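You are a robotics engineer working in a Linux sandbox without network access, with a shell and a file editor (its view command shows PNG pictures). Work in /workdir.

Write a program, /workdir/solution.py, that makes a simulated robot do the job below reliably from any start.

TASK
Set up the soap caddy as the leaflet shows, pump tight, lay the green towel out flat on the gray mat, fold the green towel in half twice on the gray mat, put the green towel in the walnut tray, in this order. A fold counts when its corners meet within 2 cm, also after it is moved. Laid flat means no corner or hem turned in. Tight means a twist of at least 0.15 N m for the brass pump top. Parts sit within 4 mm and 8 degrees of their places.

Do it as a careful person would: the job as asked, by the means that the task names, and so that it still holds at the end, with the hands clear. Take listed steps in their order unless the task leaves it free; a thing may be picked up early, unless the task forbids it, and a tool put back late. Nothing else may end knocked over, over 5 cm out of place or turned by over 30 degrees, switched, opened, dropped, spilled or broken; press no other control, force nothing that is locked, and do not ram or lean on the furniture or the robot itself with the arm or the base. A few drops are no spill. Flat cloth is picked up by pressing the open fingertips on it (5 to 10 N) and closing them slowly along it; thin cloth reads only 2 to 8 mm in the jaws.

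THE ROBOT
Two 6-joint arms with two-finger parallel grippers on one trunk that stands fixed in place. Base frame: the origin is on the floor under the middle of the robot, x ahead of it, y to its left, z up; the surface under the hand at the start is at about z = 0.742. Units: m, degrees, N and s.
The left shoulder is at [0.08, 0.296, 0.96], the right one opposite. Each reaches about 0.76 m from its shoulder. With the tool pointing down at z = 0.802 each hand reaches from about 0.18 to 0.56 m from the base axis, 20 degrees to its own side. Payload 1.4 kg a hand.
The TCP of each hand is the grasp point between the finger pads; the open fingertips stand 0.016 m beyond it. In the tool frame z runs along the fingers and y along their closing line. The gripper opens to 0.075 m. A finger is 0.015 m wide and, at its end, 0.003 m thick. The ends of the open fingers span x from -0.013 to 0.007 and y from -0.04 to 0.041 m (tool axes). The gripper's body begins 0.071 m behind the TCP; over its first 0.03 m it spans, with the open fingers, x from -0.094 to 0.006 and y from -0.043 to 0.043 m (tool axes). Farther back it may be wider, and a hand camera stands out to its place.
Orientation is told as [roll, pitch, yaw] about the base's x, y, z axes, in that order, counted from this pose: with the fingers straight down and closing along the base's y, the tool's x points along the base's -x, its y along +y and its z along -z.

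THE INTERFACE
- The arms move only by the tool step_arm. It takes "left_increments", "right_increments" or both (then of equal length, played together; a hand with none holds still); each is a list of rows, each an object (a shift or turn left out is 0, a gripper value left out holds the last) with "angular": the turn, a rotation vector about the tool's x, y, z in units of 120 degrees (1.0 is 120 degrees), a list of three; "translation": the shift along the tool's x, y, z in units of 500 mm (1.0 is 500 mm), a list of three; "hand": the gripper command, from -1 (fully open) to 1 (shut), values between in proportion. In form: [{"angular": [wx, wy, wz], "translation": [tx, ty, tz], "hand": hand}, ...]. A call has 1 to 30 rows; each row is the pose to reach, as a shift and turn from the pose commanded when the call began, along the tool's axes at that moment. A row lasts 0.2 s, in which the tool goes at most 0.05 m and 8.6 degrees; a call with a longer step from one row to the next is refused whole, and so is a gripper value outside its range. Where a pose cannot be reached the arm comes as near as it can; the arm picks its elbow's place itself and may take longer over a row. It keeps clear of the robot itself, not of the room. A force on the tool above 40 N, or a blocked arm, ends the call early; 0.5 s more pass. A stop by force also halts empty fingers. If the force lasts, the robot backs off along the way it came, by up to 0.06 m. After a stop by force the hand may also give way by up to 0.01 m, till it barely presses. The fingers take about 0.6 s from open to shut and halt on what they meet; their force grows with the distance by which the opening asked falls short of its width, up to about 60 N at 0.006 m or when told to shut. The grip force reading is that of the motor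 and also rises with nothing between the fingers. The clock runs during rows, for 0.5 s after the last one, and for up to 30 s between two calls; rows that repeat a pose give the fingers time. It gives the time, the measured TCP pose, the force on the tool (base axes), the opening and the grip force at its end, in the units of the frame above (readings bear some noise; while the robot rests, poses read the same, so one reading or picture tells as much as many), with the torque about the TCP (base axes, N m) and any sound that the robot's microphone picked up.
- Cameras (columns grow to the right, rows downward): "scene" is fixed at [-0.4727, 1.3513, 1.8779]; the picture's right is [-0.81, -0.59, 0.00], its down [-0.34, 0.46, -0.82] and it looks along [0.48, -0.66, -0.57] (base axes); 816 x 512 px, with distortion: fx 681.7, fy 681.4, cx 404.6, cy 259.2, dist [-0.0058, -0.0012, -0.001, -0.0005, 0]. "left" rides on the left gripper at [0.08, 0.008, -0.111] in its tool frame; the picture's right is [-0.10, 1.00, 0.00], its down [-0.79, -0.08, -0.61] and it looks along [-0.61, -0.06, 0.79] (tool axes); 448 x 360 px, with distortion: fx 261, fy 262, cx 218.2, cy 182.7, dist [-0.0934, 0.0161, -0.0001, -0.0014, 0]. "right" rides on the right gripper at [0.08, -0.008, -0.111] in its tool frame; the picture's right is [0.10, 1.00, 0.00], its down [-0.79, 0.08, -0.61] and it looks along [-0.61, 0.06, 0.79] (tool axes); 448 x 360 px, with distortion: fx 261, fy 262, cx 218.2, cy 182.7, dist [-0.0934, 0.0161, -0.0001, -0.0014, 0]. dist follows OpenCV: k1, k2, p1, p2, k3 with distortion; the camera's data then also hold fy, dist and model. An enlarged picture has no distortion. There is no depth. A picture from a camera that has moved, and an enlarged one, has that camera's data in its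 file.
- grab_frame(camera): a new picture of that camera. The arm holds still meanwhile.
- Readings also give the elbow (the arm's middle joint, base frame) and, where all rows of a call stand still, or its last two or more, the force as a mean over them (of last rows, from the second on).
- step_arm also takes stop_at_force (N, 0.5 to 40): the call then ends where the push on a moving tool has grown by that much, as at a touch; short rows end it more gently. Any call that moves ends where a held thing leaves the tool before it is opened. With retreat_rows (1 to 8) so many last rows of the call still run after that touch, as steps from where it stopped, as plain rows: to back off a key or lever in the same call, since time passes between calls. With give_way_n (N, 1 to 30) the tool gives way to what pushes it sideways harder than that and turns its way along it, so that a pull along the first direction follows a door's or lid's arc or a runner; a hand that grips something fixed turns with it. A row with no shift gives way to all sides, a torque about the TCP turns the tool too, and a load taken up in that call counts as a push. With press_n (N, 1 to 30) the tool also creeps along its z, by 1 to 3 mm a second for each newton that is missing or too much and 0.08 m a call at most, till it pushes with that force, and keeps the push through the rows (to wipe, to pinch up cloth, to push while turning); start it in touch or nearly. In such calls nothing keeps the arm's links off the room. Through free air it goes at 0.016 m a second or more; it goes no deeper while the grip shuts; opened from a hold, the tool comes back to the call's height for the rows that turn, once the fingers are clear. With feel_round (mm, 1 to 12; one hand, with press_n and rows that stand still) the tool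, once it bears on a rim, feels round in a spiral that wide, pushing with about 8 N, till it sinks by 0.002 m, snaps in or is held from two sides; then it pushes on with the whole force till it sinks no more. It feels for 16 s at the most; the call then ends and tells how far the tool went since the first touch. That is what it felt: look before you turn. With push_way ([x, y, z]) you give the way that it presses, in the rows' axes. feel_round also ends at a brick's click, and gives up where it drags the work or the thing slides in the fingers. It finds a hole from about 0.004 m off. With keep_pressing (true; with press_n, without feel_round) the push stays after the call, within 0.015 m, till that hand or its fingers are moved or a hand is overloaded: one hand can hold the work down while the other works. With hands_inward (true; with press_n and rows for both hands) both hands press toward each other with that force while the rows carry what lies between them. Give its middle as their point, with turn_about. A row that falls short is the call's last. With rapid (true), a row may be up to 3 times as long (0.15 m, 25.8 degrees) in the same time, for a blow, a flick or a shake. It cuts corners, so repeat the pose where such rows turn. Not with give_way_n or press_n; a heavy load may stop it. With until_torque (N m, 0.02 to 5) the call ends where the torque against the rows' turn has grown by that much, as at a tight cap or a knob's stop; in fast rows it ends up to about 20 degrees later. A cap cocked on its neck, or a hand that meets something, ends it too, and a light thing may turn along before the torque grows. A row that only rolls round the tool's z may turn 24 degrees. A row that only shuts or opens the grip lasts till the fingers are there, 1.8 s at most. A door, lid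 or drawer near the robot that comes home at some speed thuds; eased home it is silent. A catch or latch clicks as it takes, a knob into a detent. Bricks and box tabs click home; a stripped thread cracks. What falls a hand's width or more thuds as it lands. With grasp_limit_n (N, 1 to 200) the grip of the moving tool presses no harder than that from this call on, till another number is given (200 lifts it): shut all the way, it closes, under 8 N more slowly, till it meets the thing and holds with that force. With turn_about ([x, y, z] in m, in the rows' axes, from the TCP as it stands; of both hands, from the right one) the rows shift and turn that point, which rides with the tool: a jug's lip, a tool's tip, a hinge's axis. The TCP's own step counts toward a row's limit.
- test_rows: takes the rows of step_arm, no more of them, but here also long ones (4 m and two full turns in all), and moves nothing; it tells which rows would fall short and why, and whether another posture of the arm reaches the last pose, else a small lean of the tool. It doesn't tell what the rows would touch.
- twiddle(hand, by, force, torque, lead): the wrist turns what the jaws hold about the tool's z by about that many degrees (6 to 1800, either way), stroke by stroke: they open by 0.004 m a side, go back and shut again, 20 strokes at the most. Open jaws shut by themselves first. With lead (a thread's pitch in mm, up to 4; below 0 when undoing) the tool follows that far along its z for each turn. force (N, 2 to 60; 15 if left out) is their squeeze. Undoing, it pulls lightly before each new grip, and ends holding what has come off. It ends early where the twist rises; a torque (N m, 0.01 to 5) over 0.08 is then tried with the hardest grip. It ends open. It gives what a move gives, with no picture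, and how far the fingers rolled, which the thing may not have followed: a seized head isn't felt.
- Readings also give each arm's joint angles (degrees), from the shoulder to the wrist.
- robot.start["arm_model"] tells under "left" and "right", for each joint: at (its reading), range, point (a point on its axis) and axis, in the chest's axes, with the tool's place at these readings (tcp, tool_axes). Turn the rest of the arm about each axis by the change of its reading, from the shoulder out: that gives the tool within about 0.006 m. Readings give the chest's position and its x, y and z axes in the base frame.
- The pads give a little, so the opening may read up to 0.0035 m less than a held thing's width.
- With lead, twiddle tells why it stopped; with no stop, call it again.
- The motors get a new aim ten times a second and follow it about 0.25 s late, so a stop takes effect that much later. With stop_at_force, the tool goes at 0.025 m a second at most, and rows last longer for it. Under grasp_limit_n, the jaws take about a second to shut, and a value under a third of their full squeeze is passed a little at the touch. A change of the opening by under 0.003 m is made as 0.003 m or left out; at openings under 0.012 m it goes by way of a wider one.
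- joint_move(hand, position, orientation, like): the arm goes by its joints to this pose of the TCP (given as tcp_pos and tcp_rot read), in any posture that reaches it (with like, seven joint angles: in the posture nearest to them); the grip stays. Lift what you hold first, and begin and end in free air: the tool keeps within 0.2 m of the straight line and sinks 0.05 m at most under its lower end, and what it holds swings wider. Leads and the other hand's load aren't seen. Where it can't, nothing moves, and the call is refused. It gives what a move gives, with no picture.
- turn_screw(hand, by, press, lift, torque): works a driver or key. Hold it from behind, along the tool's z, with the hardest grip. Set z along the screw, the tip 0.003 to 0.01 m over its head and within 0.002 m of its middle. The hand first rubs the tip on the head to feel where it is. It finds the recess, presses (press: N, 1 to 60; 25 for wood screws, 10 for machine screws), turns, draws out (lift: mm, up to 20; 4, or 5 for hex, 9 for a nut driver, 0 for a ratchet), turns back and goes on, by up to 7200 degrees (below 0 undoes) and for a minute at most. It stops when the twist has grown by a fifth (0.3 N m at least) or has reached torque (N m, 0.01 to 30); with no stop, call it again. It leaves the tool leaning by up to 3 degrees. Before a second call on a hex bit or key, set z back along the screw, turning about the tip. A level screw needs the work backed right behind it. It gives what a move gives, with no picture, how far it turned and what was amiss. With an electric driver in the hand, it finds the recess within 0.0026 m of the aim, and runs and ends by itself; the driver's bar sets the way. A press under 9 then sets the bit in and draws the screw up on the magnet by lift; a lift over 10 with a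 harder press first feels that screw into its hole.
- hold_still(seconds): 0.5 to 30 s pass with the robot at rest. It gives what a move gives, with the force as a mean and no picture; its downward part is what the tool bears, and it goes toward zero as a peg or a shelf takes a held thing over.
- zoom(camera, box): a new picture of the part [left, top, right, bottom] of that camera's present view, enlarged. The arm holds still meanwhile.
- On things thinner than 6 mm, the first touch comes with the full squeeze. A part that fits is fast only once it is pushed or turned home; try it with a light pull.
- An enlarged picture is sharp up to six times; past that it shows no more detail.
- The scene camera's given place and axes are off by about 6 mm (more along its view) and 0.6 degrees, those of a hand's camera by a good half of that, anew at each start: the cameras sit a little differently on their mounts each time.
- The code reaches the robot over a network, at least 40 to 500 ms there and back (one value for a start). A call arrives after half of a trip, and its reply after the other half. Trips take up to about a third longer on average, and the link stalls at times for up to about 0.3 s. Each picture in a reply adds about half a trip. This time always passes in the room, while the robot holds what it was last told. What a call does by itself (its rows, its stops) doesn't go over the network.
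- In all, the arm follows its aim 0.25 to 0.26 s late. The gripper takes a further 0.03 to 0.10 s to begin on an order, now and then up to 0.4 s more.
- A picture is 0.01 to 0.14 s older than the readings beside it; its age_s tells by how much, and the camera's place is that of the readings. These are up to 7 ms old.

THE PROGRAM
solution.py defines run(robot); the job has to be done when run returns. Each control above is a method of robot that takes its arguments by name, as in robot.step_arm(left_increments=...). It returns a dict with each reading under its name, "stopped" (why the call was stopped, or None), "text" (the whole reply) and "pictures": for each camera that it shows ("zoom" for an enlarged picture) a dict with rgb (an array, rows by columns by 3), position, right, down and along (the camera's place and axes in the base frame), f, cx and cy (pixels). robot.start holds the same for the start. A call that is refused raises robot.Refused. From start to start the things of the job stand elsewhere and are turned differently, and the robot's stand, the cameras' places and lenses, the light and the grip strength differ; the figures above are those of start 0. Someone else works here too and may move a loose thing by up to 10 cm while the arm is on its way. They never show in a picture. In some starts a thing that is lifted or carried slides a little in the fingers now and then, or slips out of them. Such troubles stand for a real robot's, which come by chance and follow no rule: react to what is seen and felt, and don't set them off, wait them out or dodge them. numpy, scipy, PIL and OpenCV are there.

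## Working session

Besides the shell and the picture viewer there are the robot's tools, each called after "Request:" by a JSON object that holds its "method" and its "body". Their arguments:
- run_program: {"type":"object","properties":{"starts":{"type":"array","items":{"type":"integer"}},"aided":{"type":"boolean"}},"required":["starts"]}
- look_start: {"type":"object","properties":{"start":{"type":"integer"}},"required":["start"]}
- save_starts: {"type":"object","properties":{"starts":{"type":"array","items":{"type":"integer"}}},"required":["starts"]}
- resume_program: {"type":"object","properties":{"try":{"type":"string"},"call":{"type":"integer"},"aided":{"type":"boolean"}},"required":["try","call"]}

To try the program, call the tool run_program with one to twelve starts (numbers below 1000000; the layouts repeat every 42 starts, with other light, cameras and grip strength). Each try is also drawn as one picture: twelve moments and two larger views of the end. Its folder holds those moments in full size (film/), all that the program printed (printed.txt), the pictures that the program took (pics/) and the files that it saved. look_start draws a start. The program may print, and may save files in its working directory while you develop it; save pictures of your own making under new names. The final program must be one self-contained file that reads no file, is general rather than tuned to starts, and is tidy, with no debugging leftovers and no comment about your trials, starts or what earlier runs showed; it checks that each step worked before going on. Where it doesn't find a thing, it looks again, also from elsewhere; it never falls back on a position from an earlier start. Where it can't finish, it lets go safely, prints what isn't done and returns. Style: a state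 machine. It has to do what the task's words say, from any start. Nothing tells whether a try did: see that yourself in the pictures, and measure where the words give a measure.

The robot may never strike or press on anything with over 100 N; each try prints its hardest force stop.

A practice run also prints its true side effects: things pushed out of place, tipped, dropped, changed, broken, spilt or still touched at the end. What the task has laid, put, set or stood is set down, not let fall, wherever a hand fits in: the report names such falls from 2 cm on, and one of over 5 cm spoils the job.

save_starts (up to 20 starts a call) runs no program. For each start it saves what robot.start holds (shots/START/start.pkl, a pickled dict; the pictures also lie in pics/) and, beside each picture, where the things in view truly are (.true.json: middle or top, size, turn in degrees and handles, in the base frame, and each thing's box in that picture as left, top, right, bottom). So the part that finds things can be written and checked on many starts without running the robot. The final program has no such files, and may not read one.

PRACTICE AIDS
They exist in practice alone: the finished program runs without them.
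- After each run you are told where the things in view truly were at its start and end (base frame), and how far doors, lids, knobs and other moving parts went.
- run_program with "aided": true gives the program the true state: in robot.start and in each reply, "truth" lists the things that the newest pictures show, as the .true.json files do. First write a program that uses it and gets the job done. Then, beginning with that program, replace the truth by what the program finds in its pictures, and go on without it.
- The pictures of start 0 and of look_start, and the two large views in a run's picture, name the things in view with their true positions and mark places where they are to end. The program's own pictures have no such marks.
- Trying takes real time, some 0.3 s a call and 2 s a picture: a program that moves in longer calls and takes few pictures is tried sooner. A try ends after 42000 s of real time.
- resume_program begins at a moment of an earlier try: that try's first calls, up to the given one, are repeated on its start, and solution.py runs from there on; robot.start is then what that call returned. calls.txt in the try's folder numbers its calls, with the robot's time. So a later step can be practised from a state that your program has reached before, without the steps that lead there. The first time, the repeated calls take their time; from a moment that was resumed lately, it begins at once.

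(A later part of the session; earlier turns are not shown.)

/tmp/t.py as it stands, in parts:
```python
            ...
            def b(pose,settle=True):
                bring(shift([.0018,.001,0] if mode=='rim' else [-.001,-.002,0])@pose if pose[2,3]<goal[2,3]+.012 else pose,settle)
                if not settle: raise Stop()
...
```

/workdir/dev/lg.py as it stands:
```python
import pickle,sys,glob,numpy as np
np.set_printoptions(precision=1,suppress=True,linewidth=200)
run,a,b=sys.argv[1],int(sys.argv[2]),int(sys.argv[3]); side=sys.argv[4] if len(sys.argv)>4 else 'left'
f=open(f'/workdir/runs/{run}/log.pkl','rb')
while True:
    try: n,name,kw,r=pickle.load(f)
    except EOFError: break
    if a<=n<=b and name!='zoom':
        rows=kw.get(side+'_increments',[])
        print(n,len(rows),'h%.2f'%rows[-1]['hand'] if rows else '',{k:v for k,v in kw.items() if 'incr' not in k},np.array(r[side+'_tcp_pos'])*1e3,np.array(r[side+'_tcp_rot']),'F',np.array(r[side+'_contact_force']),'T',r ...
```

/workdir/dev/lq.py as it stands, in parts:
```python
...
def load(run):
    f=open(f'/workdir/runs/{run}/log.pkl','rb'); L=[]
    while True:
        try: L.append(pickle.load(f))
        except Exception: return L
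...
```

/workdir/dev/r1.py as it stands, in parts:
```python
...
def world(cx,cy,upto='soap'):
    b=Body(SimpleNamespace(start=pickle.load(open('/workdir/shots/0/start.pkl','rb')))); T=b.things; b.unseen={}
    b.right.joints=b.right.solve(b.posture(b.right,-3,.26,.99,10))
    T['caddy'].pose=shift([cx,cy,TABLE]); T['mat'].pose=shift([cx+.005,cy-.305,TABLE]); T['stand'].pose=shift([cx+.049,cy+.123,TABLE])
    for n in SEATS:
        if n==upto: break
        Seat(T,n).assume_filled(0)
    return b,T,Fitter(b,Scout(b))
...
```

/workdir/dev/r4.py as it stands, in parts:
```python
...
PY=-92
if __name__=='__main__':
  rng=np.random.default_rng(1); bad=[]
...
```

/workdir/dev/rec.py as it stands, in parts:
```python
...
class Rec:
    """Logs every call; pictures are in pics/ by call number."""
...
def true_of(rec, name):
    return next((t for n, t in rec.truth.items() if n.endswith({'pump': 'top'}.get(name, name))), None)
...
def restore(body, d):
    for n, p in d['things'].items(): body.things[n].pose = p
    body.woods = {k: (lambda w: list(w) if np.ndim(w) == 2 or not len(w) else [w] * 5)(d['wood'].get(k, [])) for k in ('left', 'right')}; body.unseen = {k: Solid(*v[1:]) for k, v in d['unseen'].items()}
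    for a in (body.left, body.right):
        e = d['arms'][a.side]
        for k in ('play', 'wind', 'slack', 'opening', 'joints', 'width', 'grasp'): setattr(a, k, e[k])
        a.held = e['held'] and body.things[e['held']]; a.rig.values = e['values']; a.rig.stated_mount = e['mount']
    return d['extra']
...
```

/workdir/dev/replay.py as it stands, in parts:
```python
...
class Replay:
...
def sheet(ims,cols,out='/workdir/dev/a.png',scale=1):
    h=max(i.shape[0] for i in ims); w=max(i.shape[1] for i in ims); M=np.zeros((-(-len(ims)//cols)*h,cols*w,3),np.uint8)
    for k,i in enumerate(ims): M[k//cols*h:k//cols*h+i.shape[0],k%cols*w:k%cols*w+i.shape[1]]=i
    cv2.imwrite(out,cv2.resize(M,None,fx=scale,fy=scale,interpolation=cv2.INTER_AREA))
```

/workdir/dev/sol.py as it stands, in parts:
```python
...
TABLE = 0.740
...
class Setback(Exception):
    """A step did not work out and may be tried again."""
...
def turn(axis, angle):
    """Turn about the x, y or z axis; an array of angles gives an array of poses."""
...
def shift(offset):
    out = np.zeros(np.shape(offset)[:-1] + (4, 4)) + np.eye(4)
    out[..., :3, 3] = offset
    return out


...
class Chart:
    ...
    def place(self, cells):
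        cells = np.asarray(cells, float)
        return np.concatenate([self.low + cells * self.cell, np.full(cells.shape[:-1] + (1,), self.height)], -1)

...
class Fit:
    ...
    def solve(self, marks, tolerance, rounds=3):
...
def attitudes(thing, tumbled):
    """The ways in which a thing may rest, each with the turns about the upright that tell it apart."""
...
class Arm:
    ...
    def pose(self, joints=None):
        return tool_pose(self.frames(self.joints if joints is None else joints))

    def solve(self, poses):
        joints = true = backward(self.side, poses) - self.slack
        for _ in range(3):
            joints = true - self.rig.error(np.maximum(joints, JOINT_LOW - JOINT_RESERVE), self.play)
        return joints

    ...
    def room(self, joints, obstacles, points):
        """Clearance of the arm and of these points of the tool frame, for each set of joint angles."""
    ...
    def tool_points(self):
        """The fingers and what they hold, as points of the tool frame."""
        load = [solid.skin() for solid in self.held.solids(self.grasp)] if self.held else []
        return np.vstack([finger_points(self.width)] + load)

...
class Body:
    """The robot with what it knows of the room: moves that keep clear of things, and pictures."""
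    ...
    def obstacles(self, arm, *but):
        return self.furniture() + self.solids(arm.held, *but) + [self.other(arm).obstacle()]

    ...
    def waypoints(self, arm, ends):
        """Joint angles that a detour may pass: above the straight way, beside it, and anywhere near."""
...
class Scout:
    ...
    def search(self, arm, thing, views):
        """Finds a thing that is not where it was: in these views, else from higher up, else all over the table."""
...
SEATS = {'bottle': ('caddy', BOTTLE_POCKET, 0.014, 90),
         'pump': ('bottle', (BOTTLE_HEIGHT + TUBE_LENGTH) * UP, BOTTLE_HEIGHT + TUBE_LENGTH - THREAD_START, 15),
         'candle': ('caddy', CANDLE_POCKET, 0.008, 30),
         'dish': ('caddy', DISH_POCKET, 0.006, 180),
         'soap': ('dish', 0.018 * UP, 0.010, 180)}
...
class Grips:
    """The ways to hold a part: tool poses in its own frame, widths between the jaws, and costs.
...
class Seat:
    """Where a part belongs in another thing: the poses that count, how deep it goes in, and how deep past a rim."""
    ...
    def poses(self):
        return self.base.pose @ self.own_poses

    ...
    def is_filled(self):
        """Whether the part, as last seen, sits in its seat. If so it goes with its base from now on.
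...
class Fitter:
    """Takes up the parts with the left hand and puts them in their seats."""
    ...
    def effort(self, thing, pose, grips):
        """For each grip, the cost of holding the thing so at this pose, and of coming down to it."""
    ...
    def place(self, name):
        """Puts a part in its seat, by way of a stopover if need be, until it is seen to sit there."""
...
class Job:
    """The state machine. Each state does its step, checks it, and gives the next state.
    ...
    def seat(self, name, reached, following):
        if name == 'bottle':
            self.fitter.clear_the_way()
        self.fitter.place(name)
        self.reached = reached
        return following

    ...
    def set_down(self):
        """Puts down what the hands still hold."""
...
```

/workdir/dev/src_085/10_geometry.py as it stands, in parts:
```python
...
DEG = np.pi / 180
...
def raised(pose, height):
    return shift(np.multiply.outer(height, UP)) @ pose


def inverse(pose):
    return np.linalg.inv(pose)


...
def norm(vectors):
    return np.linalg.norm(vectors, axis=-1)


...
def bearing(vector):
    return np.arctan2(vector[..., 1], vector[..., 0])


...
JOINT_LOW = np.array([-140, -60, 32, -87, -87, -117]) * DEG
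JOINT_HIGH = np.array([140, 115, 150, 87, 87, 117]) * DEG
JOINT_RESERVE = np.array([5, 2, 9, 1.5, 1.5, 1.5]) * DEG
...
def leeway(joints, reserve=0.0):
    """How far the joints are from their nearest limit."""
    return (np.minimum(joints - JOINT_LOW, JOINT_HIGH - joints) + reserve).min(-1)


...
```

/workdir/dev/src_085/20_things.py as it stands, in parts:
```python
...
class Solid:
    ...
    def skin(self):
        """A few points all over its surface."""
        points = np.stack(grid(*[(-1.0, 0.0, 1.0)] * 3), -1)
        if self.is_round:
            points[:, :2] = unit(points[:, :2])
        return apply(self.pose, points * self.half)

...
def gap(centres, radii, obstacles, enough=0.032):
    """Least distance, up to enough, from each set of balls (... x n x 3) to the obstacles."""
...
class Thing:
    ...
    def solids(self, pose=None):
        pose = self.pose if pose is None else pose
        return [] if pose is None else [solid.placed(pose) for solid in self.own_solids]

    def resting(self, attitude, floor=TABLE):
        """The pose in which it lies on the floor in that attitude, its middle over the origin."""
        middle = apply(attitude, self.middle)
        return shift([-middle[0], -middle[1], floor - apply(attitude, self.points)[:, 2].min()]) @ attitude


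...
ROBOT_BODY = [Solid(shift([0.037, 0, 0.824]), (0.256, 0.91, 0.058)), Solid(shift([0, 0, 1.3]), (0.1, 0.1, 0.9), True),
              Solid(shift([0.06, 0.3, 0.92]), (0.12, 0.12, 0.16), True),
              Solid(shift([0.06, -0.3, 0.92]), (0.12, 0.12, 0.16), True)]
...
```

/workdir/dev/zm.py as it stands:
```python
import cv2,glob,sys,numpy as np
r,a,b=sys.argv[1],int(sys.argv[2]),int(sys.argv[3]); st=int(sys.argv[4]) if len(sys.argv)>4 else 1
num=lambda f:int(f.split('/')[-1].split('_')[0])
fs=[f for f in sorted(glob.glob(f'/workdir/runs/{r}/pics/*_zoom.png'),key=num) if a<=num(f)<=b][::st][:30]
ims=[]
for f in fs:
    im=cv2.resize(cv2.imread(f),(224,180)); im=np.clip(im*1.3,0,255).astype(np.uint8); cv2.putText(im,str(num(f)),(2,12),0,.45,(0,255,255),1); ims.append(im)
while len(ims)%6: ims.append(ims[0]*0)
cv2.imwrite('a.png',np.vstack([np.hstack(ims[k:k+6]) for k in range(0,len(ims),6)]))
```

```bash
cd /workdir/runs; cut -c1-330 087_start495/out.txt | tail -62; echo ------; grep -A9 CRASH 087_start486/out.txt | cut -c1-160 | tail -12
```

```text
== let go call 107 t=131 cpu=28
   [108] stopped in row 2 (left hand): the force on the tool changed by as much as was asked; the commanded pose now lies on the row's line, as far along as the tool got
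== seat the bottle call 110 t=134 cpu=28
confirm pump 0.8 0.81 [-0.9  1.5  6.2] [  1.1   2.1  -0.1 -14.8]
caddy 0.81 [ 0.2 -0.1 -1.1] confirm bottle 0.69 0.7 [0.4 2.1 8.4] [-0.2  0.6  0.   2.3]
 filled True [-0.5  1.   0.1] [-0.   0.  -0.1]
== seat the pump call 126 t=145 cpu=29
confirm pump 0.81 0.82 [-0.1  3.9  9.9] [ -0.8   0.9   0.  -19.4]
plan pump 3.4 2442 False
confirm pump 0.62 [-0.2 -1.4  0.3 15.5]
confirm pump 0.58 [ 0.6  0.3  0.6 -1.1]
 grip 0.0289 H 0.5 [-0.4  0.2  5.7]   [145] stopped in row 10 (left hand): the held thing left the tool; the commanded pose is now the measured one
Setback in "seat the pump": the pump slipped out of the jaws
== set down call 145 t=169 cpu=32
== let go call 145 t=169 cpu=32
== seat the bottle call 147 t=172 cpu=32
confirm pump 0.73 0.83 [  0.8  -5.1 -20.8] [ 0.4 -1.2  0.6 -7.4]
caddy 0.86 [-0.   1.   4.1] confirm bottle 0.75 0.74 [ 1.3  8.2 -3. ] [0.7 0.1 0.1 3.3]
 filled True [0.2 0.6 0.1] [ 0.  -0.   0.1]
== seat the pump call 163 t=188 cpu=34
confirm pump 0.82 0.81 [-1.4 17.7  6.4] [  0.7   1.8  -0.1 -14.9]
Setback in "seat the pump": no way to take the pump
== set down call 169 t=193 cpu=39
== let go call 169 t=193 cpu=39
== seat the bottle call 170 t=200 cpu=39
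caddy 0.81 [-0.6 -0.5 -2.9] confirm bottle 0.74 0.73 [ 0.8  3.5 -7.7] [ 0.4  0.3  0.  -2.6]
 filled True [0.6 0.8 0.2] [ 0. -0. -0.]
== seat the pump call 176 t=205 cpu=40
confirm pump 0.84 0.84 [-0.7 -8.5 -5.8] [-0.3  0.7 -0.1 13.8]
Setback in "seat the pump": no way to take the pump
== set down call 182 t=210 cpu=45
== let go call 182 t=210 cpu=45
== seat the bottle call 183 t=217 cpu=45
lost soap
caddy 0.83 [1.1 0.2 2.6] confirm bottle 0.75 0.73 [ 1.2  4.2 -7. ] [-0.2  0.2  0.   2. ]
 filled True [0.3 0.7 0.2] [ 0.  -0.   0.1]
== seat the pump call 193 t=227 cpu=46
confirm pump 0.82 0.82 [-0.9 62.7 48.6] [ 0.6 -1.  -0.1 -1.8]
Setback in "seat the pump": no way to take the pump
== set down call 199 t=233 cpu=51
== let go call 199 t=233 cpu=51
== seat the bottle call 200 t=240 cpu=51
lost soap
caddy 0.81 [-1.1 -0.4 -2.8] confirm bottle 0.74 0.74 [  0.6   2.9 -10.1] [ 0.4  0.2  0.  -3.1]
 filled True [0.7 0.7 0.3] [ 0.  -0.  -0.1]
== seat the pump call 210 t=251 cpu=52
confirm pump 0.83 0.83 [0.  3.3 4. ] [-0.8  0.5 -0.   1.6]
Setback in "seat the pump": no way to take the pump
== set down call 216 t=256 cpu=57
== let go call 216 t=256 cpu=57
== seat the bottle call 217 t=263 cpu=57
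lost soap
caddy 0.83 [0.6 0.8 3.9] confirm bottle 0.74 0.74 [ 0.8  5.7 -5.4] [0.1 0.1 0.  2.4]
 filled True [0.6 0.6 0.3] [ 0.  -0.   0.1]
== seat the pump call 227 t=272 cpu=58
confirm pump 0.82 0.83 [-0.6  5.8  2.3] [ 0.8 -0.4 -0.1 -1.8]
Setback in "seat the pump": no way to take the pump
== set down call 233 t=278 cpu=64
== let go call 233 t=278 cpu=64
== withdraw call 234 t=286 cpu=64
Not done: pump on and tight

------
!! CRASH AttributeError: 'NoneType' object has no attribute 'cos'

The above exception was the direct cause of the following exception:

Traceback (most recent call last):
  File "solution.py", line 2712, in run
    state = states[state]()
  File "solution.py", line 2559, in <lambda>
    'seat the pump': lambda: self.seat('pump', 1, 'tighten the pump'),
                             ~~~~~~~~~^^^^^^^^^^^^^^^^^^^^^^^^^^^^^^^
```

```bash
cd /workdir/runs; for s in 486 487 488 489 490 491 492 493 494 496 497; do echo -n "$s: "; python - <<E
import re
s=open('087_start$s/out.txt').read()
s=s[s.index('== seat the pump'):]
ev=re.findall(r'(LOCKED|plan \w+|filled \w+|lost \w+|Setback[^\n]*| down |== tighten)',s)
out=[]
for e in ev:
    e=e.strip()
    if out and out[-1][0]==e: out[-1][1]+=1
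    else: out.append([e,1])
print('; '.join(e+(' x%d'%n if n>1 else '') for e,n in out)[:520])
E
done
```

```text
486: plan pump; down x4; LOCKED; Setback in "seat the pump": loop of ufunc does not support argument 0 of type NoneType which has no callable cos method; down; filled True; == tighten; filled True
487: plan pump x2; down x2; LOCKED; Setback in "seat the pump": a move lies beyond the left arm's reach; down; filled True; == tighten; filled True
488: plan pump x2; down; LOCKED; Setback in "seat the pump": forced; down; Setback in "set down": forced no way; plan bottle; down; filled True x2; == tighten; filled True
489: plan pump; filled True; == tighten; filled True
490: plan pump; down; LOCKED; Setback in "seat the pump": forced; down; lost pump; filled True; == tighten; filled True
491: plan pump; filled True; == tighten; filled True
492: plan pump; lost soap; plan pump; down x3; LOCKED; down x10; filled True; == tighten; filled True
493: plan pump; down; LOCKED; down x3; lost soap; filled True; == tighten; lost soap; filled True
494: plan pump x2; down x2; LOCKED; Setback in "seat the pump": forced; down; Setback in "set down": forced no way; plan bottle; down; filled True x2; == tighten; filled True
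496: plan pump; down; LOCKED; Setback in "seat the pump": forced; down; filled True; lost soap; plan pump; down x3; filled True; == tighten; filled True
497: plan pump x2; filled False; plan pump; down; filled True; == tighten; filled True
```

```bash
cd /workdir/runs; cut -c1-330 087_start495/out.txt | head -32; cd ../dev; python zm.py 087_start495 74 168 2; python lg.py 087_start495 84 110; python lg.py 087_start495 136 147; cat ty.py replay.py | head -70
```

```text
== find the things call 0 t=0 cpu=0
== seat the bottle call 35 t=40 cpu=23
confirm bottle 0.66 0.65 [ 1.3  0.8 -2.1] [-0.4 -0.4  0.   0.8]
plan bottle 0.1 54 True
confirm bottle 0.62 [1.  1.2 0.  7.4]
confirm bottle 0.53 [-0.   0.1  0.  -2. ]
 grip 0.05 H 0.46 [-0.6  0.2 -2.9] B 0.82 4 H 0.56 [ 0.7 -0.4  0.3] r28 r28 B 0.79 4 H 0.5 [-0.1  0.2  2.9] r28 r24 down [ 0.9 -0.4 10.6]
 r28 B 0.79 5 H 0.47 [0.2 0.2 7.1] r28 r24 down [-0.2  0.3  1.1]
caddy 0.86 [-0.7 -0.4 -2.8] confirm bottle 0.72 0.72 [ 0.9 -1.9 -9.8] [-0.3  0.3  0.1 -3.3]
 filled True [-0.3  0.3  0.1] [-0.   0.  -0.2]
== seat the pump call 88 t=108 cpu=26
confirm pump 0.75 0.75 [ 1.5  1.8 -2.6] [ -1.3  -0.6   0.4 -65.4]
plan pump 3.7 2999 True
confirm pump 0.63 [ 0.5 -5.1  0.4 10.8]
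confirm pump 0.65 [0.  2.4 0.5 3. ]
 grip 0.0286 SLID 0.26 H 0.54 [  3.   -0.6 -15.4]Setback in "seat the pump": no clear way for the left arm
== set down call 106 t=129 cpu=28
Setback in "set down": no clear way for the left arm
== let go call 107 t=131 cpu=28
   [108] stopped in row 2 (left hand): the force on the tool changed by as much as was asked; the commanded pose now lies on the row's line, as far along as the tool got
== seat the bottle call 110 t=134 cpu=28
confirm pump 0.8 0.81 [-0.9  1.5  6.2] [  1.1   2.1  -0.1 -14.8]
caddy 0.81 [ 0.2 -0.1 -1.1] confirm bottle 0.69 0.7 [0.4 2.1 8.4] [-0.2  0.6  0.   2.3]
 filled True [-0.5  1.   0.1] [-0.   0.  -0.1]
== seat the pump call 126 t=145 cpu=29
confirm pump 0.81 0.82 [-0.1  3.9  9.9] [ -0.8   0.9   0.  -19.4]
plan pump 3.4 2442 False
confirm pump 0.62 [-0.2 -1.4  0.3 15.5]
confirm pump 0.58 [ 0.6  0.3  0.6 -1.1]
 grip 0.0289 H 0.5 [-0.4  0.2  5.7]   [145] stopped in row 10 (left hand): the held thing left the tool; the commanded pose is now the measured one
Setback in "seat the pump": the pump slipped out of the jaws
== set down call 145 t=169 cpu=32
86 14 h-0.60 {} [528.4 337.1 877.4] [  -3.7   -4.7 -102.6] F [-12.6  -0.2  -2.3] T [0.04, -0.07, 0.06] 0.0599 
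89 5 h-0.60 {} [569.4 454.1 849.1] [ 16.5   6.  -73.4] F [11.7  1.7  0.7] T [-0.09, 0.13, -0.09] 0.0599 
92 12 h-0.60 {} [584.  453.6 865.5] [ 20.8 -23.6  17. ] F [-14.8  -2.1  -1.4] T [0.03, -0.03, -0.05] 0.0599 
95 16 h-0.60 {} [590.9 494.8 861.8] [  -1.9   26.1 -100.4] F [5.3 1.2 0.8] T [-0.08, 0.04, 0.0] 0.0599 
97 4 h-0.60 {} [588.8 489.  833.3] [  -2.2   25.8 -100.3] F [2.7 0.7 1.7] T [0.05, 0.11, -0.08] 0.0599 
98 1 h-0.60 {} [591.8 487.8 832.1] [ -1.   25.5 -99.5] F [-10.4  -0.8   0.2] T [0.08, 0.02, 0.01] 0.0599 
99 1 h-0.60 {} [591.6 488.4 832.5] [ -1.2  25.7 -99.7] F [-1.  -0.2 -0.2] T [-0.05, -0.04, 0.02] 0.0599 
101 5 h-0.60 {} [589.  491.9 803.3] [ -1.4  25.8 -99.4] F [-0.3 -0.4  1.9] T [-0.02, 0.07, 0.04] 0.0599 
102 1 h-0.60 {} [589.3 489.7 796.6] [ -1.4  25.9 -99.7] F [-6.2  0.5  3. ] T [-0.07, -0.04, 0.01] 0.0599 
103 1 h-0.60 {} [590.1 492.3 798.4] [ -1.1  26.  -99.4] F [-11.5  -1.7   1.6] T [-0.04, 0.0, 0.04] 0.0599 
104 2 h1.00 {'grasp_limit_n': 45} [593.6 493.1 802.6] [ -0.7  26.2 -99.1] F [-5.1 -0.4  0.9] T [-0.01, -0.02, 0.01] 0.0286 
105 3 h1.00 {} [590.9 492.8 825.9] [ -0.7  26.3 -99.2] F [ 0.9  0.1 -1.8] T [0.0, -0.06, 0.05] 0.0286 
107 4 h1.00 {} [589.3 492.2 883.8] [ -0.9  25.9 -99.4] F [-10.2  -1.7  -2.9] T [0.1, -0.09, 0.03] 0.0286 
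108 21 h1.00 {'stop_at_force': 12} [589.7 492.1 883.9] [ -0.7  26.  -99.3] F [ 1.   0.2 -1.6] T [0.07, -0.01, 0.02] 0.0286 stopped in row 2 (left hand): 
109 2 h-0.08 {'grasp_limit_n': 200} [589.6 492.4 883.7] [ -0.8  26.  -99.3] F [-1.7 -0.4 -0.8] T [-0.01, 0.04, 0.05] 0.0405 
110 4 h-0.08 {} [590.  495.6 941.8] [  2.1  26.5 -98.1] F [-0.4 -0.6 -0.1] T [0.05, -0.07, 0.03] 0.0405 
136 1 h-0.33 {} [548.6 569.4 790.9] [ -3.4 -35.   86.7] F [ 9.3  2.1 -0.9] T [0.01, 0.07, 0.07] 0.0494 
137 1 h-0.33 {} [549.6 567.3 791.3] [ -3.3 -35.2  86.9] F [ 3.4  1.5 -2.3] T [-0.07, 0.02, -0.1] 0.0494 
139 5 h-0.33 {} [549.3 571.4 763.4] [ -3.4 -35.4  87. ] F [-4.5 -2.1  2.7] T [-0.04, 0.03, 0.02] 0.0494 
140 1 h-0.33 {} [551.5 569.6 760. ] [ -3.1 -35.5  86.6] F [-12.8  -4.7   2.1] T [-0.04, -0.09, -0.05] 0.0494 
141 1 h-0.33 {} [550.2 571.1 760.2] [ -3.4 -35.2  86.8] F [ 3.6  0.3 -0.1] T [0.03, 0.03, 0.05] 0.0494 
142 2 h1.00 {'grasp_limit_n': 45} [549.  570.6 758.3] [ -3.2 -35.1  86.7] F [ 0.3  0.1 -0.2] T [-0.02, -0.04, 0.04] 0.0289 
143 3 h1.00 {} [549.4 569.9 783.2] [ -2.8 -34.9  86.5] F [ 0.8  0.9 -3.1] T [0.04, -0.08, 0.02] 0.0289 
145 27 h1.00 {} [607.8 440.  857.5] [ 13.1 -27.6   8.4] F [-1.1  0.7 -1.2] T [0.02, 0.0, 0.0] 0.0 stopped in row 10 (left hand):
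146 2 h0.68 {'grasp_limit_n': 200} [607.8 440.2 857.6] [ 13.1 -27.6   8.5] F [-2.5  1.1 -0.1] T [-0.03, -0.04, 0.01] 0.0119 
147 6 h0.68 {} [605.6 442.  941.3] [ 13.  -28.9   8.6] F [-12.6  -2.7  -4.3] T [0.0, -0.11, 0.02] 0.0119 
import pickle,sys,glob,re,numpy as np
for d in sorted(glob.glob('/workdir/runs/%s_*'%sys.argv[1])):
    st=[(int(m.group(2)),m.group(1)) for m in re.finditer(r'== (.*?) call (\d+)',open(d+'/out.txt').read())]
    f=open(d+'/log.pkl','rb'); last={}; out=[]
    while True:
        try: n,name,kw,r=pickle.load(f)
        except EOFError: break
        for t in r.get('truth') or []:
            k=t['name'].split()[0]
            if k not in sys.argv[2:]: continue
            p=np.array(t.get('centre',t.get('top')))*1e3
            if k in last and np.linalg.norm(p-last[k][0])>9:
                out.append('%s %d-%d %s [%s]'%(k,last[k][1],n,(p-last[k][0]).round().astype(int).tolist(),','.join(s[1].split()[0]+str(s[0]) for i,s in enumerate(st) if s[0]<n and (i+1==len(st) or st[i+1][0]>last[k][1]))[:70]))
            last[k]=(p,n)
    print(d[-8:],'\n   '.join(out))
import sys,pickle,glob,os
sys.path.insert(0,'/workdir/dev')
for _f in ('/workdir/dev/sol.py','/workdir/dev/rec.py'): exec(compile(open(_f).read(),_f,'exec'))
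def rundir(r): return sorted(glob.glob(f'/workdir/runs/*{r}'))[-1]
def read_log(run):
    out=[]; f=open(rundir(run)+'/log.pkl','rb')
    while True:
        try: out.append(pickle.load(f))
        except EOFError: return out
def read_ims(run):
    out={}; f=open(rundir(run)+'/ims.pkl','rb')
    while True:
        try: n,b=pickle.load(f); out[n]=b
        except Exception: return out
class End(BaseException): pass
class Replay:
    offline=True
    class Refused(Exception): pass
    def __init__(s,run,at=None):
        s.dir=rundir(run); L=read_log(run); s.log={e[0]:e for e in L}; s.start=L[0][3]; s.n=L[0][0] if at is None else at; s.views={}
        s.ims=read_ims(run)
    def get(s,n):
        r=dict(s.log[n][3])
        r['pictures']={k:dict(p,rgb=cv2.imdecode(s.ims[n],1)[:,:,::-1]) for k,p in r['pictures'].items() if k=='zoom'}
        return r
    def __getattr__(s,name):
        if name.startswith('__'): raise AttributeError(name)
        def call(**kw):
            s.n+=1
            if s.n not in s.log: raise End()
            if name=='zoom':
                while s.log[s.n][1]!='zoom':
                    s.n+=1
                    if s.n not in s.log: raise End()
            elif s.log[s.n][1]=='zoom':
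                s.n-=1; return s.get(max(k for k in s.log if k<=s.n and s.log[k][1]!='zoom'))
            return s.get(s.n)
        return call
def draw(view,things=(),k=1,text=None):
    im=cv2.resize(np.clip(view.rgb[:,:,::-1]*(.7+.3*view.free[...,None]),0,255).astype(np.uint8),None,fx=k,fy=k,interpolation=cv2.INTER_CUBIC)
    for t in things:
        if t.pose is None: continue
        P,_,_=view.outline(t,t.pose); P=P[view.shows(P,others(things,t))]
        for u in view.project(P): cv2.circle(im,tuple(np.round((u+.5)*k-.5).astype(int).tolist()),1,(0,255,0),-1)
    cv2.putText(im,str(text or getattr(view,'n','')),(3,14),0,.5,(0,255,255),1)
    return im
def sheet(ims,cols,out='/workdir/dev/a.png',scale=1):
    h=max(i.shape[0] for i in ims); w=max(i.shape[1] for i in ims); M=np.zeros((-(-len(ims)//cols)*h,cols*w,3),np.uint8)
    for k,i in enumerate(ims): M[k//cols*h:k//cols*h+i.shape[0],k%cols*w:k%cols*w+i.shape[1]]=i
    cv2.imwrite(out,cv2.resize(M,None,fx=scale,fy=scale,interpolation=cv2.INTER_AREA))
```

View /workdir/dev/a.png

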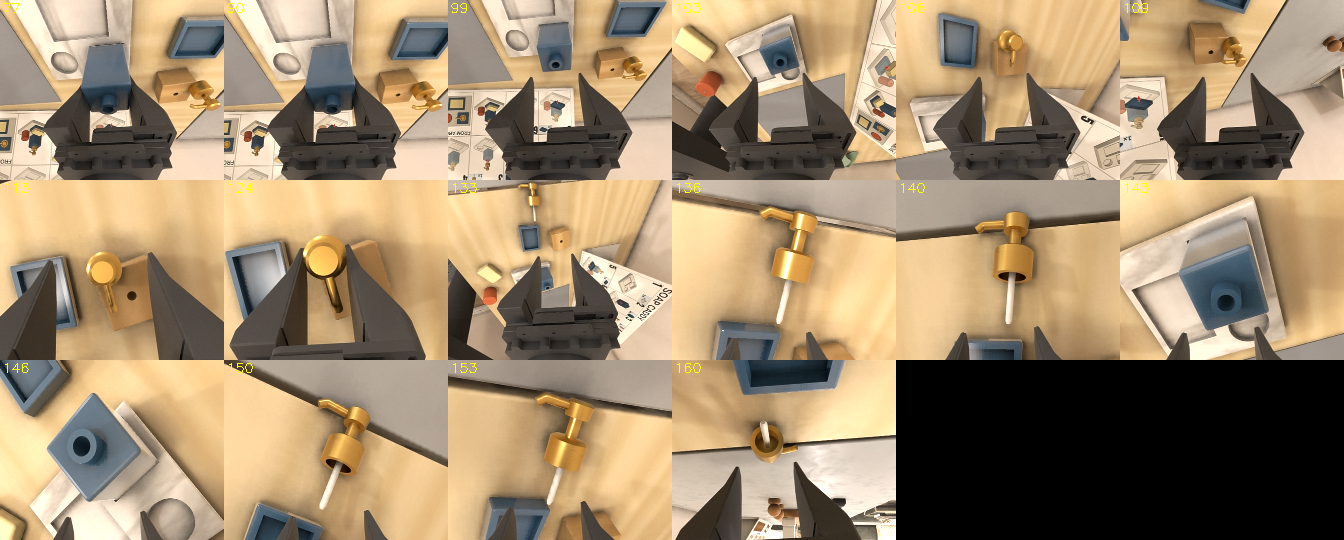

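```bash
cd /workdir/dev; cat > r495.py <<'E'
from replay import *
run='087_start495'
R=Replay(run,88); rec=Rec(R,88)
job=Job(rec); b=job.body; restore(b,pickle.load(open(R.dir+'/cp_88.pkl','rb')))
Seat(b.things,'bottle').is_filled()
route=Body.route
def r(self,arm,goal,margin):
    p=route(self,arm,goal,margin)
    if arm.held:
        ends=np.array([arm.joints,goal]); print('route',margin,p is not None,'room',arm.room(ends,self.obstacles(arm),arm.tool_points())*1e3,ends/DEG)
    return p
Body.route=r
trav=Body.travel
def t(self,arm,pose,*a,**k):
    if arm.held:
        print('travel',pose[:3,3]*1e3,'leeway',leeway(arm.solve(pose),JOINT_RESERVE)/DEG,arm.solve(pose)/DEG,'grasp',arm.grasp[:3,3]*1e3, 'part yaw',bearing(arm.held.pose[:3,0])/DEG, true_of(rec,'pump')['yaw'])
        pickle.dump(dict(things={n:t.pose for n,t in b.things.items()},grasp=arm.grasp,joints=arm.joints),open('/tmp/s495.pkl','wb'))
    return trav(self,arm,pose,*a,**k)
Body.travel=t
plan=Fitter.plan
def p(self,seat):
    g=plan(self,seat); arm=self.arm
    for h in (0,.025,.06,.065): j=arm.solve(raised(seat.poses()[g[2]],h)@g[0]); print(h,j/DEG,leeway(j)/DEG)
    print('part yaw',bearing(seat.part.pose[:3,0])/DEG, inverse(g[0])[:3,3]*1e3)
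    return g
Fitter.plan=p
try: job.fitter.place('pump')
except Setback as e: print(e)
try: job.set_down()
except Setback as e: print(e)
print(JOINT_LOW/DEG,JOINT_HIGH/DEG,JOINT_RESERVE/DEG)
E
python r495.py 2>&1 | cut -c1-220; grep -n -A8 "^def leeway" src/10_geometry.py; grep -n -A4 "def foot" src/20_things.py;  grep -n -A12 "^def gap" src/*.py
```

```text
confirm pump 0.75 0.76 [ 1.5  0.7 -2.5] [ -1.4  -0.6   0.4 -64.4]
plan pump 3.7 2999 True
0 [ 19.9  54.7  63.6  66.4  28.7 -89.5] 20.61875489108126
0.025 [ 19.9  53.2  60.5  70.9  28.7 -89.5] 16.11508667233393
0.06 [ 19.8  52.1  54.6  77.9  28.7 -89.6] 9.07949503236527
0.065 [ 19.8  52.   53.6  79.   28.7 -89.6] 7.987169499202828
part yaw -89.77129502416682 [-8.  -0.  21.1]
confirm pump 0.6 [ 0.4 -4.9  0.3 18.6]
confirm pump 0.62 [0.2 2.3 0.4 9.3]
 grip 0.0286 SLID 0.25 H 0.54 [  3.7  -0.8 -15.6]travel [534.5 347.9 917.8] leeway 9.164372107135158 [ 20.1  53.   53.   79.3  29.6 -88.3] grasp [-7.8 -0.  22.5] part yaw -88.40679781550261 -89.0
route 0.018 True room [-1.6 20. ] [[  8.9  66.1  46.3  59.6 -25.1 109.7]
 [ 20.1  53.   53.   79.3  29.6 -88.3]]
 B 0.24 8 H 0.02 [-36.1 117.3 481.9] r28a move lies beyond the left arm's reach
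travel [534.8   9.3 705.5] leeway -89.086066758138 [-22.8 121.9   5.7 177.6  15.1 -68.4] grasp [-43.8  21.1 139.8] part yaw -73.51028546080161 174.0
no clear way for the left arm
[-140.  -60.   32.  -87.  -87. -117.] [140. 115. 150.  87.  87. 117.] [5.  2.  9.  1.5 1.5 1.5]
171:def leeway(joints, reserve=0.0):
172-    """How far the joints are from their nearest limit."""
173-    return (np.minimum(joints - JOINT_LOW, JOINT_HIGH - joints) + reserve).min(-1)
174-
175-
176-def jacobian(frames):
177-    """How the tool shifts and turns with each joint."""
178-    points, axes = joint_axes(frames)
179-    levers = apply(frames[-1], WRIST_TO_TCP)[..., None, :] - points
137:    def foot(self):
138-        return apply(self.pose, self.points)[:, 2].min()
139-
140-    def solids(self, pose=None):
141-        pose = self.pose if pose is None else pose
src/20_things.py:89:def gap(centres, radii, obstacles, enough=0.032):
src/20_things.py-90-    """Least distance, up to enough, from each set of balls (... x n x 3) to the obstacles."""
src/20_things.py-91-    least = np.full(centres.shape[:-1], enough)
src/20_things.py-92-    radii = np.broadcast_to(radii, least.shape)
src/20_things.py-93-    least, radii, points = least.ravel(), radii.ravel(), centres.reshape(-1, 3)
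src/20_things.py-94-    low, high = points.T - radii - enough, points.T + radii + enough
src/20_things.py-95-    for obstacle in obstacles:
src/20_things.py-96-        first, last = obstacle.bounds()
src/20_things.py-97-        near = np.nonzero((low[2] < last[2]) & (high[2] > first[2]))[0]
src/20_things.py-98-        for k in (0, 1):
src/20_things.py-99-            near = near[(low[k, near] < last[k]) & (high[k, near] > first[k])]
src/20_things.py-100-        if len(near):
src/20_things.py-101-            least[near] = np.minimum(least[near], obstacle.distance(points[near]) - radii[near])
```

```bash
cd /workdir/dev; cat > r495b.py <<'E'
from replay import *
run='087_start495'
R=Replay(run,88); rec=Rec(R,88)
job=Job(rec); b=job.body; restore(b,pickle.load(open(R.dir+'/cp_106.pkl','rb')))
arm=b.left; seat=Seat(b.things,'pump'); print(arm.joints/DEG, arm.slack)
arm.slack=np.zeros(6)
goals=[arm.solve(raised(p,seat.depth+.02)@inverse(arm.grasp)) for p in seat.poses()]
goal=min(goals,key=lambda g:norm(g/DEG-[20.1,53,53,79.3,29.6,-88.3]))
print(arm.room(np.array([arm.joints,goal]),b.obstacles(arm),arm.tool_points()))
t=time.time()
for m in (.018,.009):
    P=[b.route(arm,goal,m) for _ in range(12)]
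    print(m,[p is not None and int((arm.pose(p)[:,2,3].max())*1e3) for p in P],time.time()-t)
ends=np.array([arm.joints,goal]); w=b.waypoints(arm,ends); print(len(w))
for h in (0,.002,.005,.01,.015,.025,.05): print(h,arm.room(arm.solve(raised(arm.pose(),h)),b.obstacles(arm),arm.tool_points())*1e3,end='; ')
E
python r495b.py 2>&1 | cut -c1-260; grep -n -A10 "^def line" src/10_geometry.py
```

```text
[  8.9  66.1  46.3  59.6 -25.1 109.7] [0. 0. 0. 0. 0. 0.]
[-0.  0.]
0.018 [927, 919, 918, False, False, False, False, False, False, False, False, False] 0.5320689678192139
0.009 [918, False, False, 955, 918, False, False, False, 918, 918, False, False] 1.0483577251434326
190
0 -2.2041671876054414; 0.002 -2.204604050290857; 0.005 -2.205300929696705; 0.01 -0.30856659175902346; 0.015 4.4770734468416835; 0.025 14.547296040636661; 0.05 28.0; 
101:def line(first, second, step=0.015, twist=6 * DEG):
102-    """Evenly spaced poses after the first one up to the second."""
103-    offset, vector = between(first, second)
104-    count = max(1, int(np.ceil(max(norm(offset) / step, norm(vector) / twist))))
105-    return np.array([nudged(first, offset * k / count, vector * k / count) for k in range(1, count + 1)])
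106-
107-
108-def hand_pose(position, yaw=0.0, tilt=0.0, lean=0.0):
109-    """Fingers down, camera facing yaw; tilt swings the fingers that way, lean swings them sideways."""
110-    return shift(position) @ turn('z', yaw) @ turn('y', np.pi - np.asarray(tilt)) @ turn('x', lean)
111-
```

```bash
cd /workdir/dev; cat > r495c.py <<'E'
from replay import *
run='087_start495'
R=Replay(run,88); rec=Rec(R,88)
job=Job(rec); b=job.body; restore(b,pickle.load(open(R.dir+'/cp_169.pkl','rb')))
f=job.fitter; pump=b.things['pump']; g=Grips(pump)
print('all',(g.costs+f.effort(pump,pump.pose,g)).min())
for n in ('dish','stand','bottle','caddy'):
    t=b.things[n]; p,t.pose=t.pose,None
    print(n,(g.costs+f.effort(pump,pump.pose,g)).min()); t.pose=p
ims=[cv2.imdecode(R.ims[n],1) for n in sorted(R.ims) if 163<n<170]
sheet([ims[0],ims[1],ims[3]],3)
E
python r495c.py
```

```text
all inf
dish inf
stand 1.903603127064577
bottle inf
caddy inf
```

View /workdir/dev/a.png

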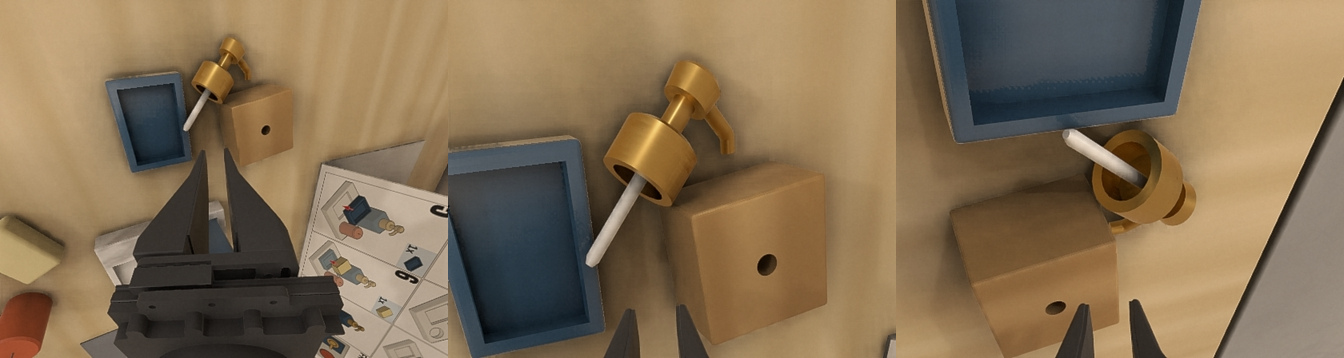

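```bash
cd /workdir/dev; nproc; sed -n 176,222p src/20_things.py; grep -n -A16 "^def attitudes" src/*.py | cut -d- -f3- ; cat > mc.py <<'E'
import os; os.environ['OMP_NUM_THREADS']=os.environ['OPENBLAS_NUM_THREADS']='1'
from replay import *
import re,multiprocessing as mp,collections,io,contextlib
def one(a):
    d,name,seed=a; rnd=np.random.default_rng(seed)
    m=re.search(r'== seat the %s call (\d+)'%name,open(d+'/out.txt').read())
    if not m: return
    job=Job(SimpleNamespace(start=pickle.load(open('/workdir/shots/0/start.pkl','rb')))); b=job.body; restore(b,pickle.load(open(d+'/cp_%s.pkl'%m.group(1),'rb')))
    f=job.fitter; t=b.things[name]; seat=Seat(b.things,name)
    if t.pose is None: return
    for n in list(SEATS)[:list(SEATS).index(name)]: b.things[n].base=Seat(b.things,n).base
    a0,a1=t.pose[:3,3],seat.poses()[0,:3,3]
    atts=[x for x,_ in attitudes(t,True)] if name=='pump' else [np.eye(4)]
    for _ in range(500):
        p=a0+(a1-a0)*rnd.random()+rnd.normal(size=3)*.03
        t.pose=shift(p*[1,1,0])@turn('z',rnd.random()*6.283)@t.resting(atts[rnd.integers(len(atts))],TABLE)
        g=gap(np.vstack([s.skin() for s in t.solids()]),0.,b.solids(t)+ROBOT_BODY)
        if 0<g and (g<.003 or rnd.random()<.3): break
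    with contextlib.redirect_stdout(io.StringIO()):
        try: f.plan(seat); return name,'ok'
        except Setback: pass
    out=[]; G=Grips(t)
    for n,o in b.things.items():
        if o is t or o.pose is None: continue
        p,o.pose=o.pose,None
        if np.isfinite((G.costs+f.effort(t,t.pose,G)).min()): out.append(n+'*'*bool(o.base))
        o.pose=p
    pickle.dump((d,m.group(1),t.pose),open('/tmp/mc_%s_%d.pkl'%(name,seed),'wb'))
    return name,','.join(out) or 'none'
if __name__=='__main__':
    D=[d for d in sorted(glob.glob('/workdir/runs/066_*')+glob.glob('/workdir/runs/077_*')+glob.glob('/workdir/runs/081_*')) if os.path.exists(d+'/out.txt')]
    J=[(d,n,k*100+i) for i,d in enumerate(D) for n in ('pump','candle','dish','soap') for k in range(6 if n=='pump' else 3)]
    c=collections.Counter(r for r in mp.Pool(os.cpu_count()).map(one,J) if r)
    for k in sorted(c): print(k,c[k])
E
rm -f /tmp/mc_*; time timeout 560 python mc.py
```

```text
2


def make_things():
    board = turn('y', LEAFLET_LEAN)
    things = [
        Thing('mat', GRAY, [block(MAT_SIZE + (0.002,), 0.0001)], []),
        Thing('caddy', WHITE, [block((0.136, 0.136, CADDY_HEIGHT), 0.002)],
              [box_solid((0.136, 0.136, CADDY_HEIGHT))],
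              [square_rim(BOTTLE_POCKET, (0.051, 0.051)), round_rim(CANDLE_POCKET, 0.043),
               square_rim(DISH_POCKET, (0.0573, 0.0773))]),
        Thing('bottle', BLUE,
              [block((0.05, 0.05, BOTTLE_SHOULDER), 0.002), drum(0.010, BOTTLE_SHOULDER, BOTTLE_HEIGHT)],
              [box_solid((0.05, 0.05, BOTTLE_SHOULDER)), drum_solid(0.010, BOTTLE_SHOULDER, BOTTLE_HEIGHT)],
              [round_rim(UP * BOTTLE_HEIGHT, 0.012, 16)]),
        Thing('candle', RED, [drum(0.021, 0, 0.05, 0.002)], [drum_solid(0.021, 0, 0.05)]),
        Thing('dish', BLUE, [block((0.056, 0.076, 0.018), 0.002)], [box_solid((0.056, 0.076, 0.018))],
              [square_rim(UP * 0.018, (0.043, 0.063))]),
        Thing('soap', CREAM, [block((0.04, 0.06, 0.022), 0.004)], [box_solid((0.04, 0.06, 0.022))]),
        Thing('stand', BEECH, [block((0.056, 0.056, STAND_HEIGHT), 0.002)],
              [box_solid((0.056, 0.056, STAND_HEIGHT))]),
        Thing('pump', BRASS,
              [drum(0.015, 0, 0.019), drum(0.0043, 0.019, 0.0345), drum(0.0093, 0.0345, 0.0453, 0.001),
               rod((0, 0, 0.0407), (0.03, 0, 0.0398), 0.0028), rod((0.03, 0, 0.0398), (0.032, 0, 0.0355), 0.0022),
               rod((0, 0, 0), (0, 0, 0.0026 - TUBE_LENGTH), 0.0026)],
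              [drum_solid(0.015, 0, 0.019), drum_solid(0.009, 0.019, 0.045),
               box_solid((0.034, 0.006, 0.011), 0.033, 0.017), drum_solid(0.0025, -TUBE_LENGTH, 0)]),
        Thing('tray', WALNUT, [block(TRAY_SIZE, 0.004)], walls(TRAY_SIZE, 0.006)),
        Thing('leaflet', WHITE, [apply(board, block((0.004, 0.42, 0.297), 0.0005))],
              [Solid(board @ shift([0.08, 0, 0.15]), (0.166, 0.422, 0.3))]),
    ]
    return {thing.name: thing for thing in things}


# ---------------------------------------------------------------- the robot's own shape

FINGER_OUTLINE = [(0.006, -0.065), (0.006, FINGERTIP), (-0.008, FINGERTIP), (-0.049, -0.028),
                  (-0.075, -0.043), (-0.096, -0.048), (-0.096, -0.065)]


def finger_thickness(z):
    return np.interp(z, (-0.065, -0.055, -0.035, -0.01, FINGERTIP), (0.024, 0.024, 0.015, 0.008, 0.003))


def finger_skin():
    """Points on both faces of a finger whose pad lies at y = 0."""
    corners = np.array(FINGER_OUTLINE)
    flat = [a + (b - a) * t for a, b in zip(corners, corners[1:])
src/30_vision.py:435:def attitudes(thing, tumbled):
    """The ways in which a thing may rest, each with the turns about the upright that tell it apart."""
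    flat, quarter = np.eye(4), np.pi / 2
    if thing.name == 'pump':
        return [(turn('y', 101 * DEG) @ turn('z', roll * DEG), np.arange(0, 360, 12)) for roll in (79, 281)]
    half_turn = np.arange(0, 180, 9)
    usual = {'bottle': half_turn[:10], 'stand': half_turn[:10], 'candle': [0],
             'caddy': np.arange(0, 360, 6)}.get(thing.name, half_turn)
    fallen = {'bottle': [turn('y', quarter)], 'candle': [turn('y', quarter)],
              'soap': [turn('y', quarter)], 'dish': [turn('y', quarter), turn('y', np.pi)]}
    return [(flat, usual)] + [(attitude, half_turn) for attitude in fallen.get(thing.name, []) if tumbled]


def seek(views, thing, scenery, area, floor=TABLE, tumbled=False):
    """Looks for a thing that rests on a floor between two corners; gives its pose and the evidence."""
    solids = others(scenery, thing)
    size = np.ptp(thing.points, axis=0)
('candle', 'ok') 90
('dish', 'caddy') 3
('dish', 'none') 1
('dish', 'ok') 85
('dish', 'soap') 1
('pump', 'bottle*') 3
('pump', 'bottle*,stand') 1
('pump', 'none') 1
('pump', 'ok') 173
('pump', 'stand') 2
('soap', 'none') 1
('soap', 'ok') 83
real	4m3.076s
user	7m41.859s
sys	0m4.973s
```

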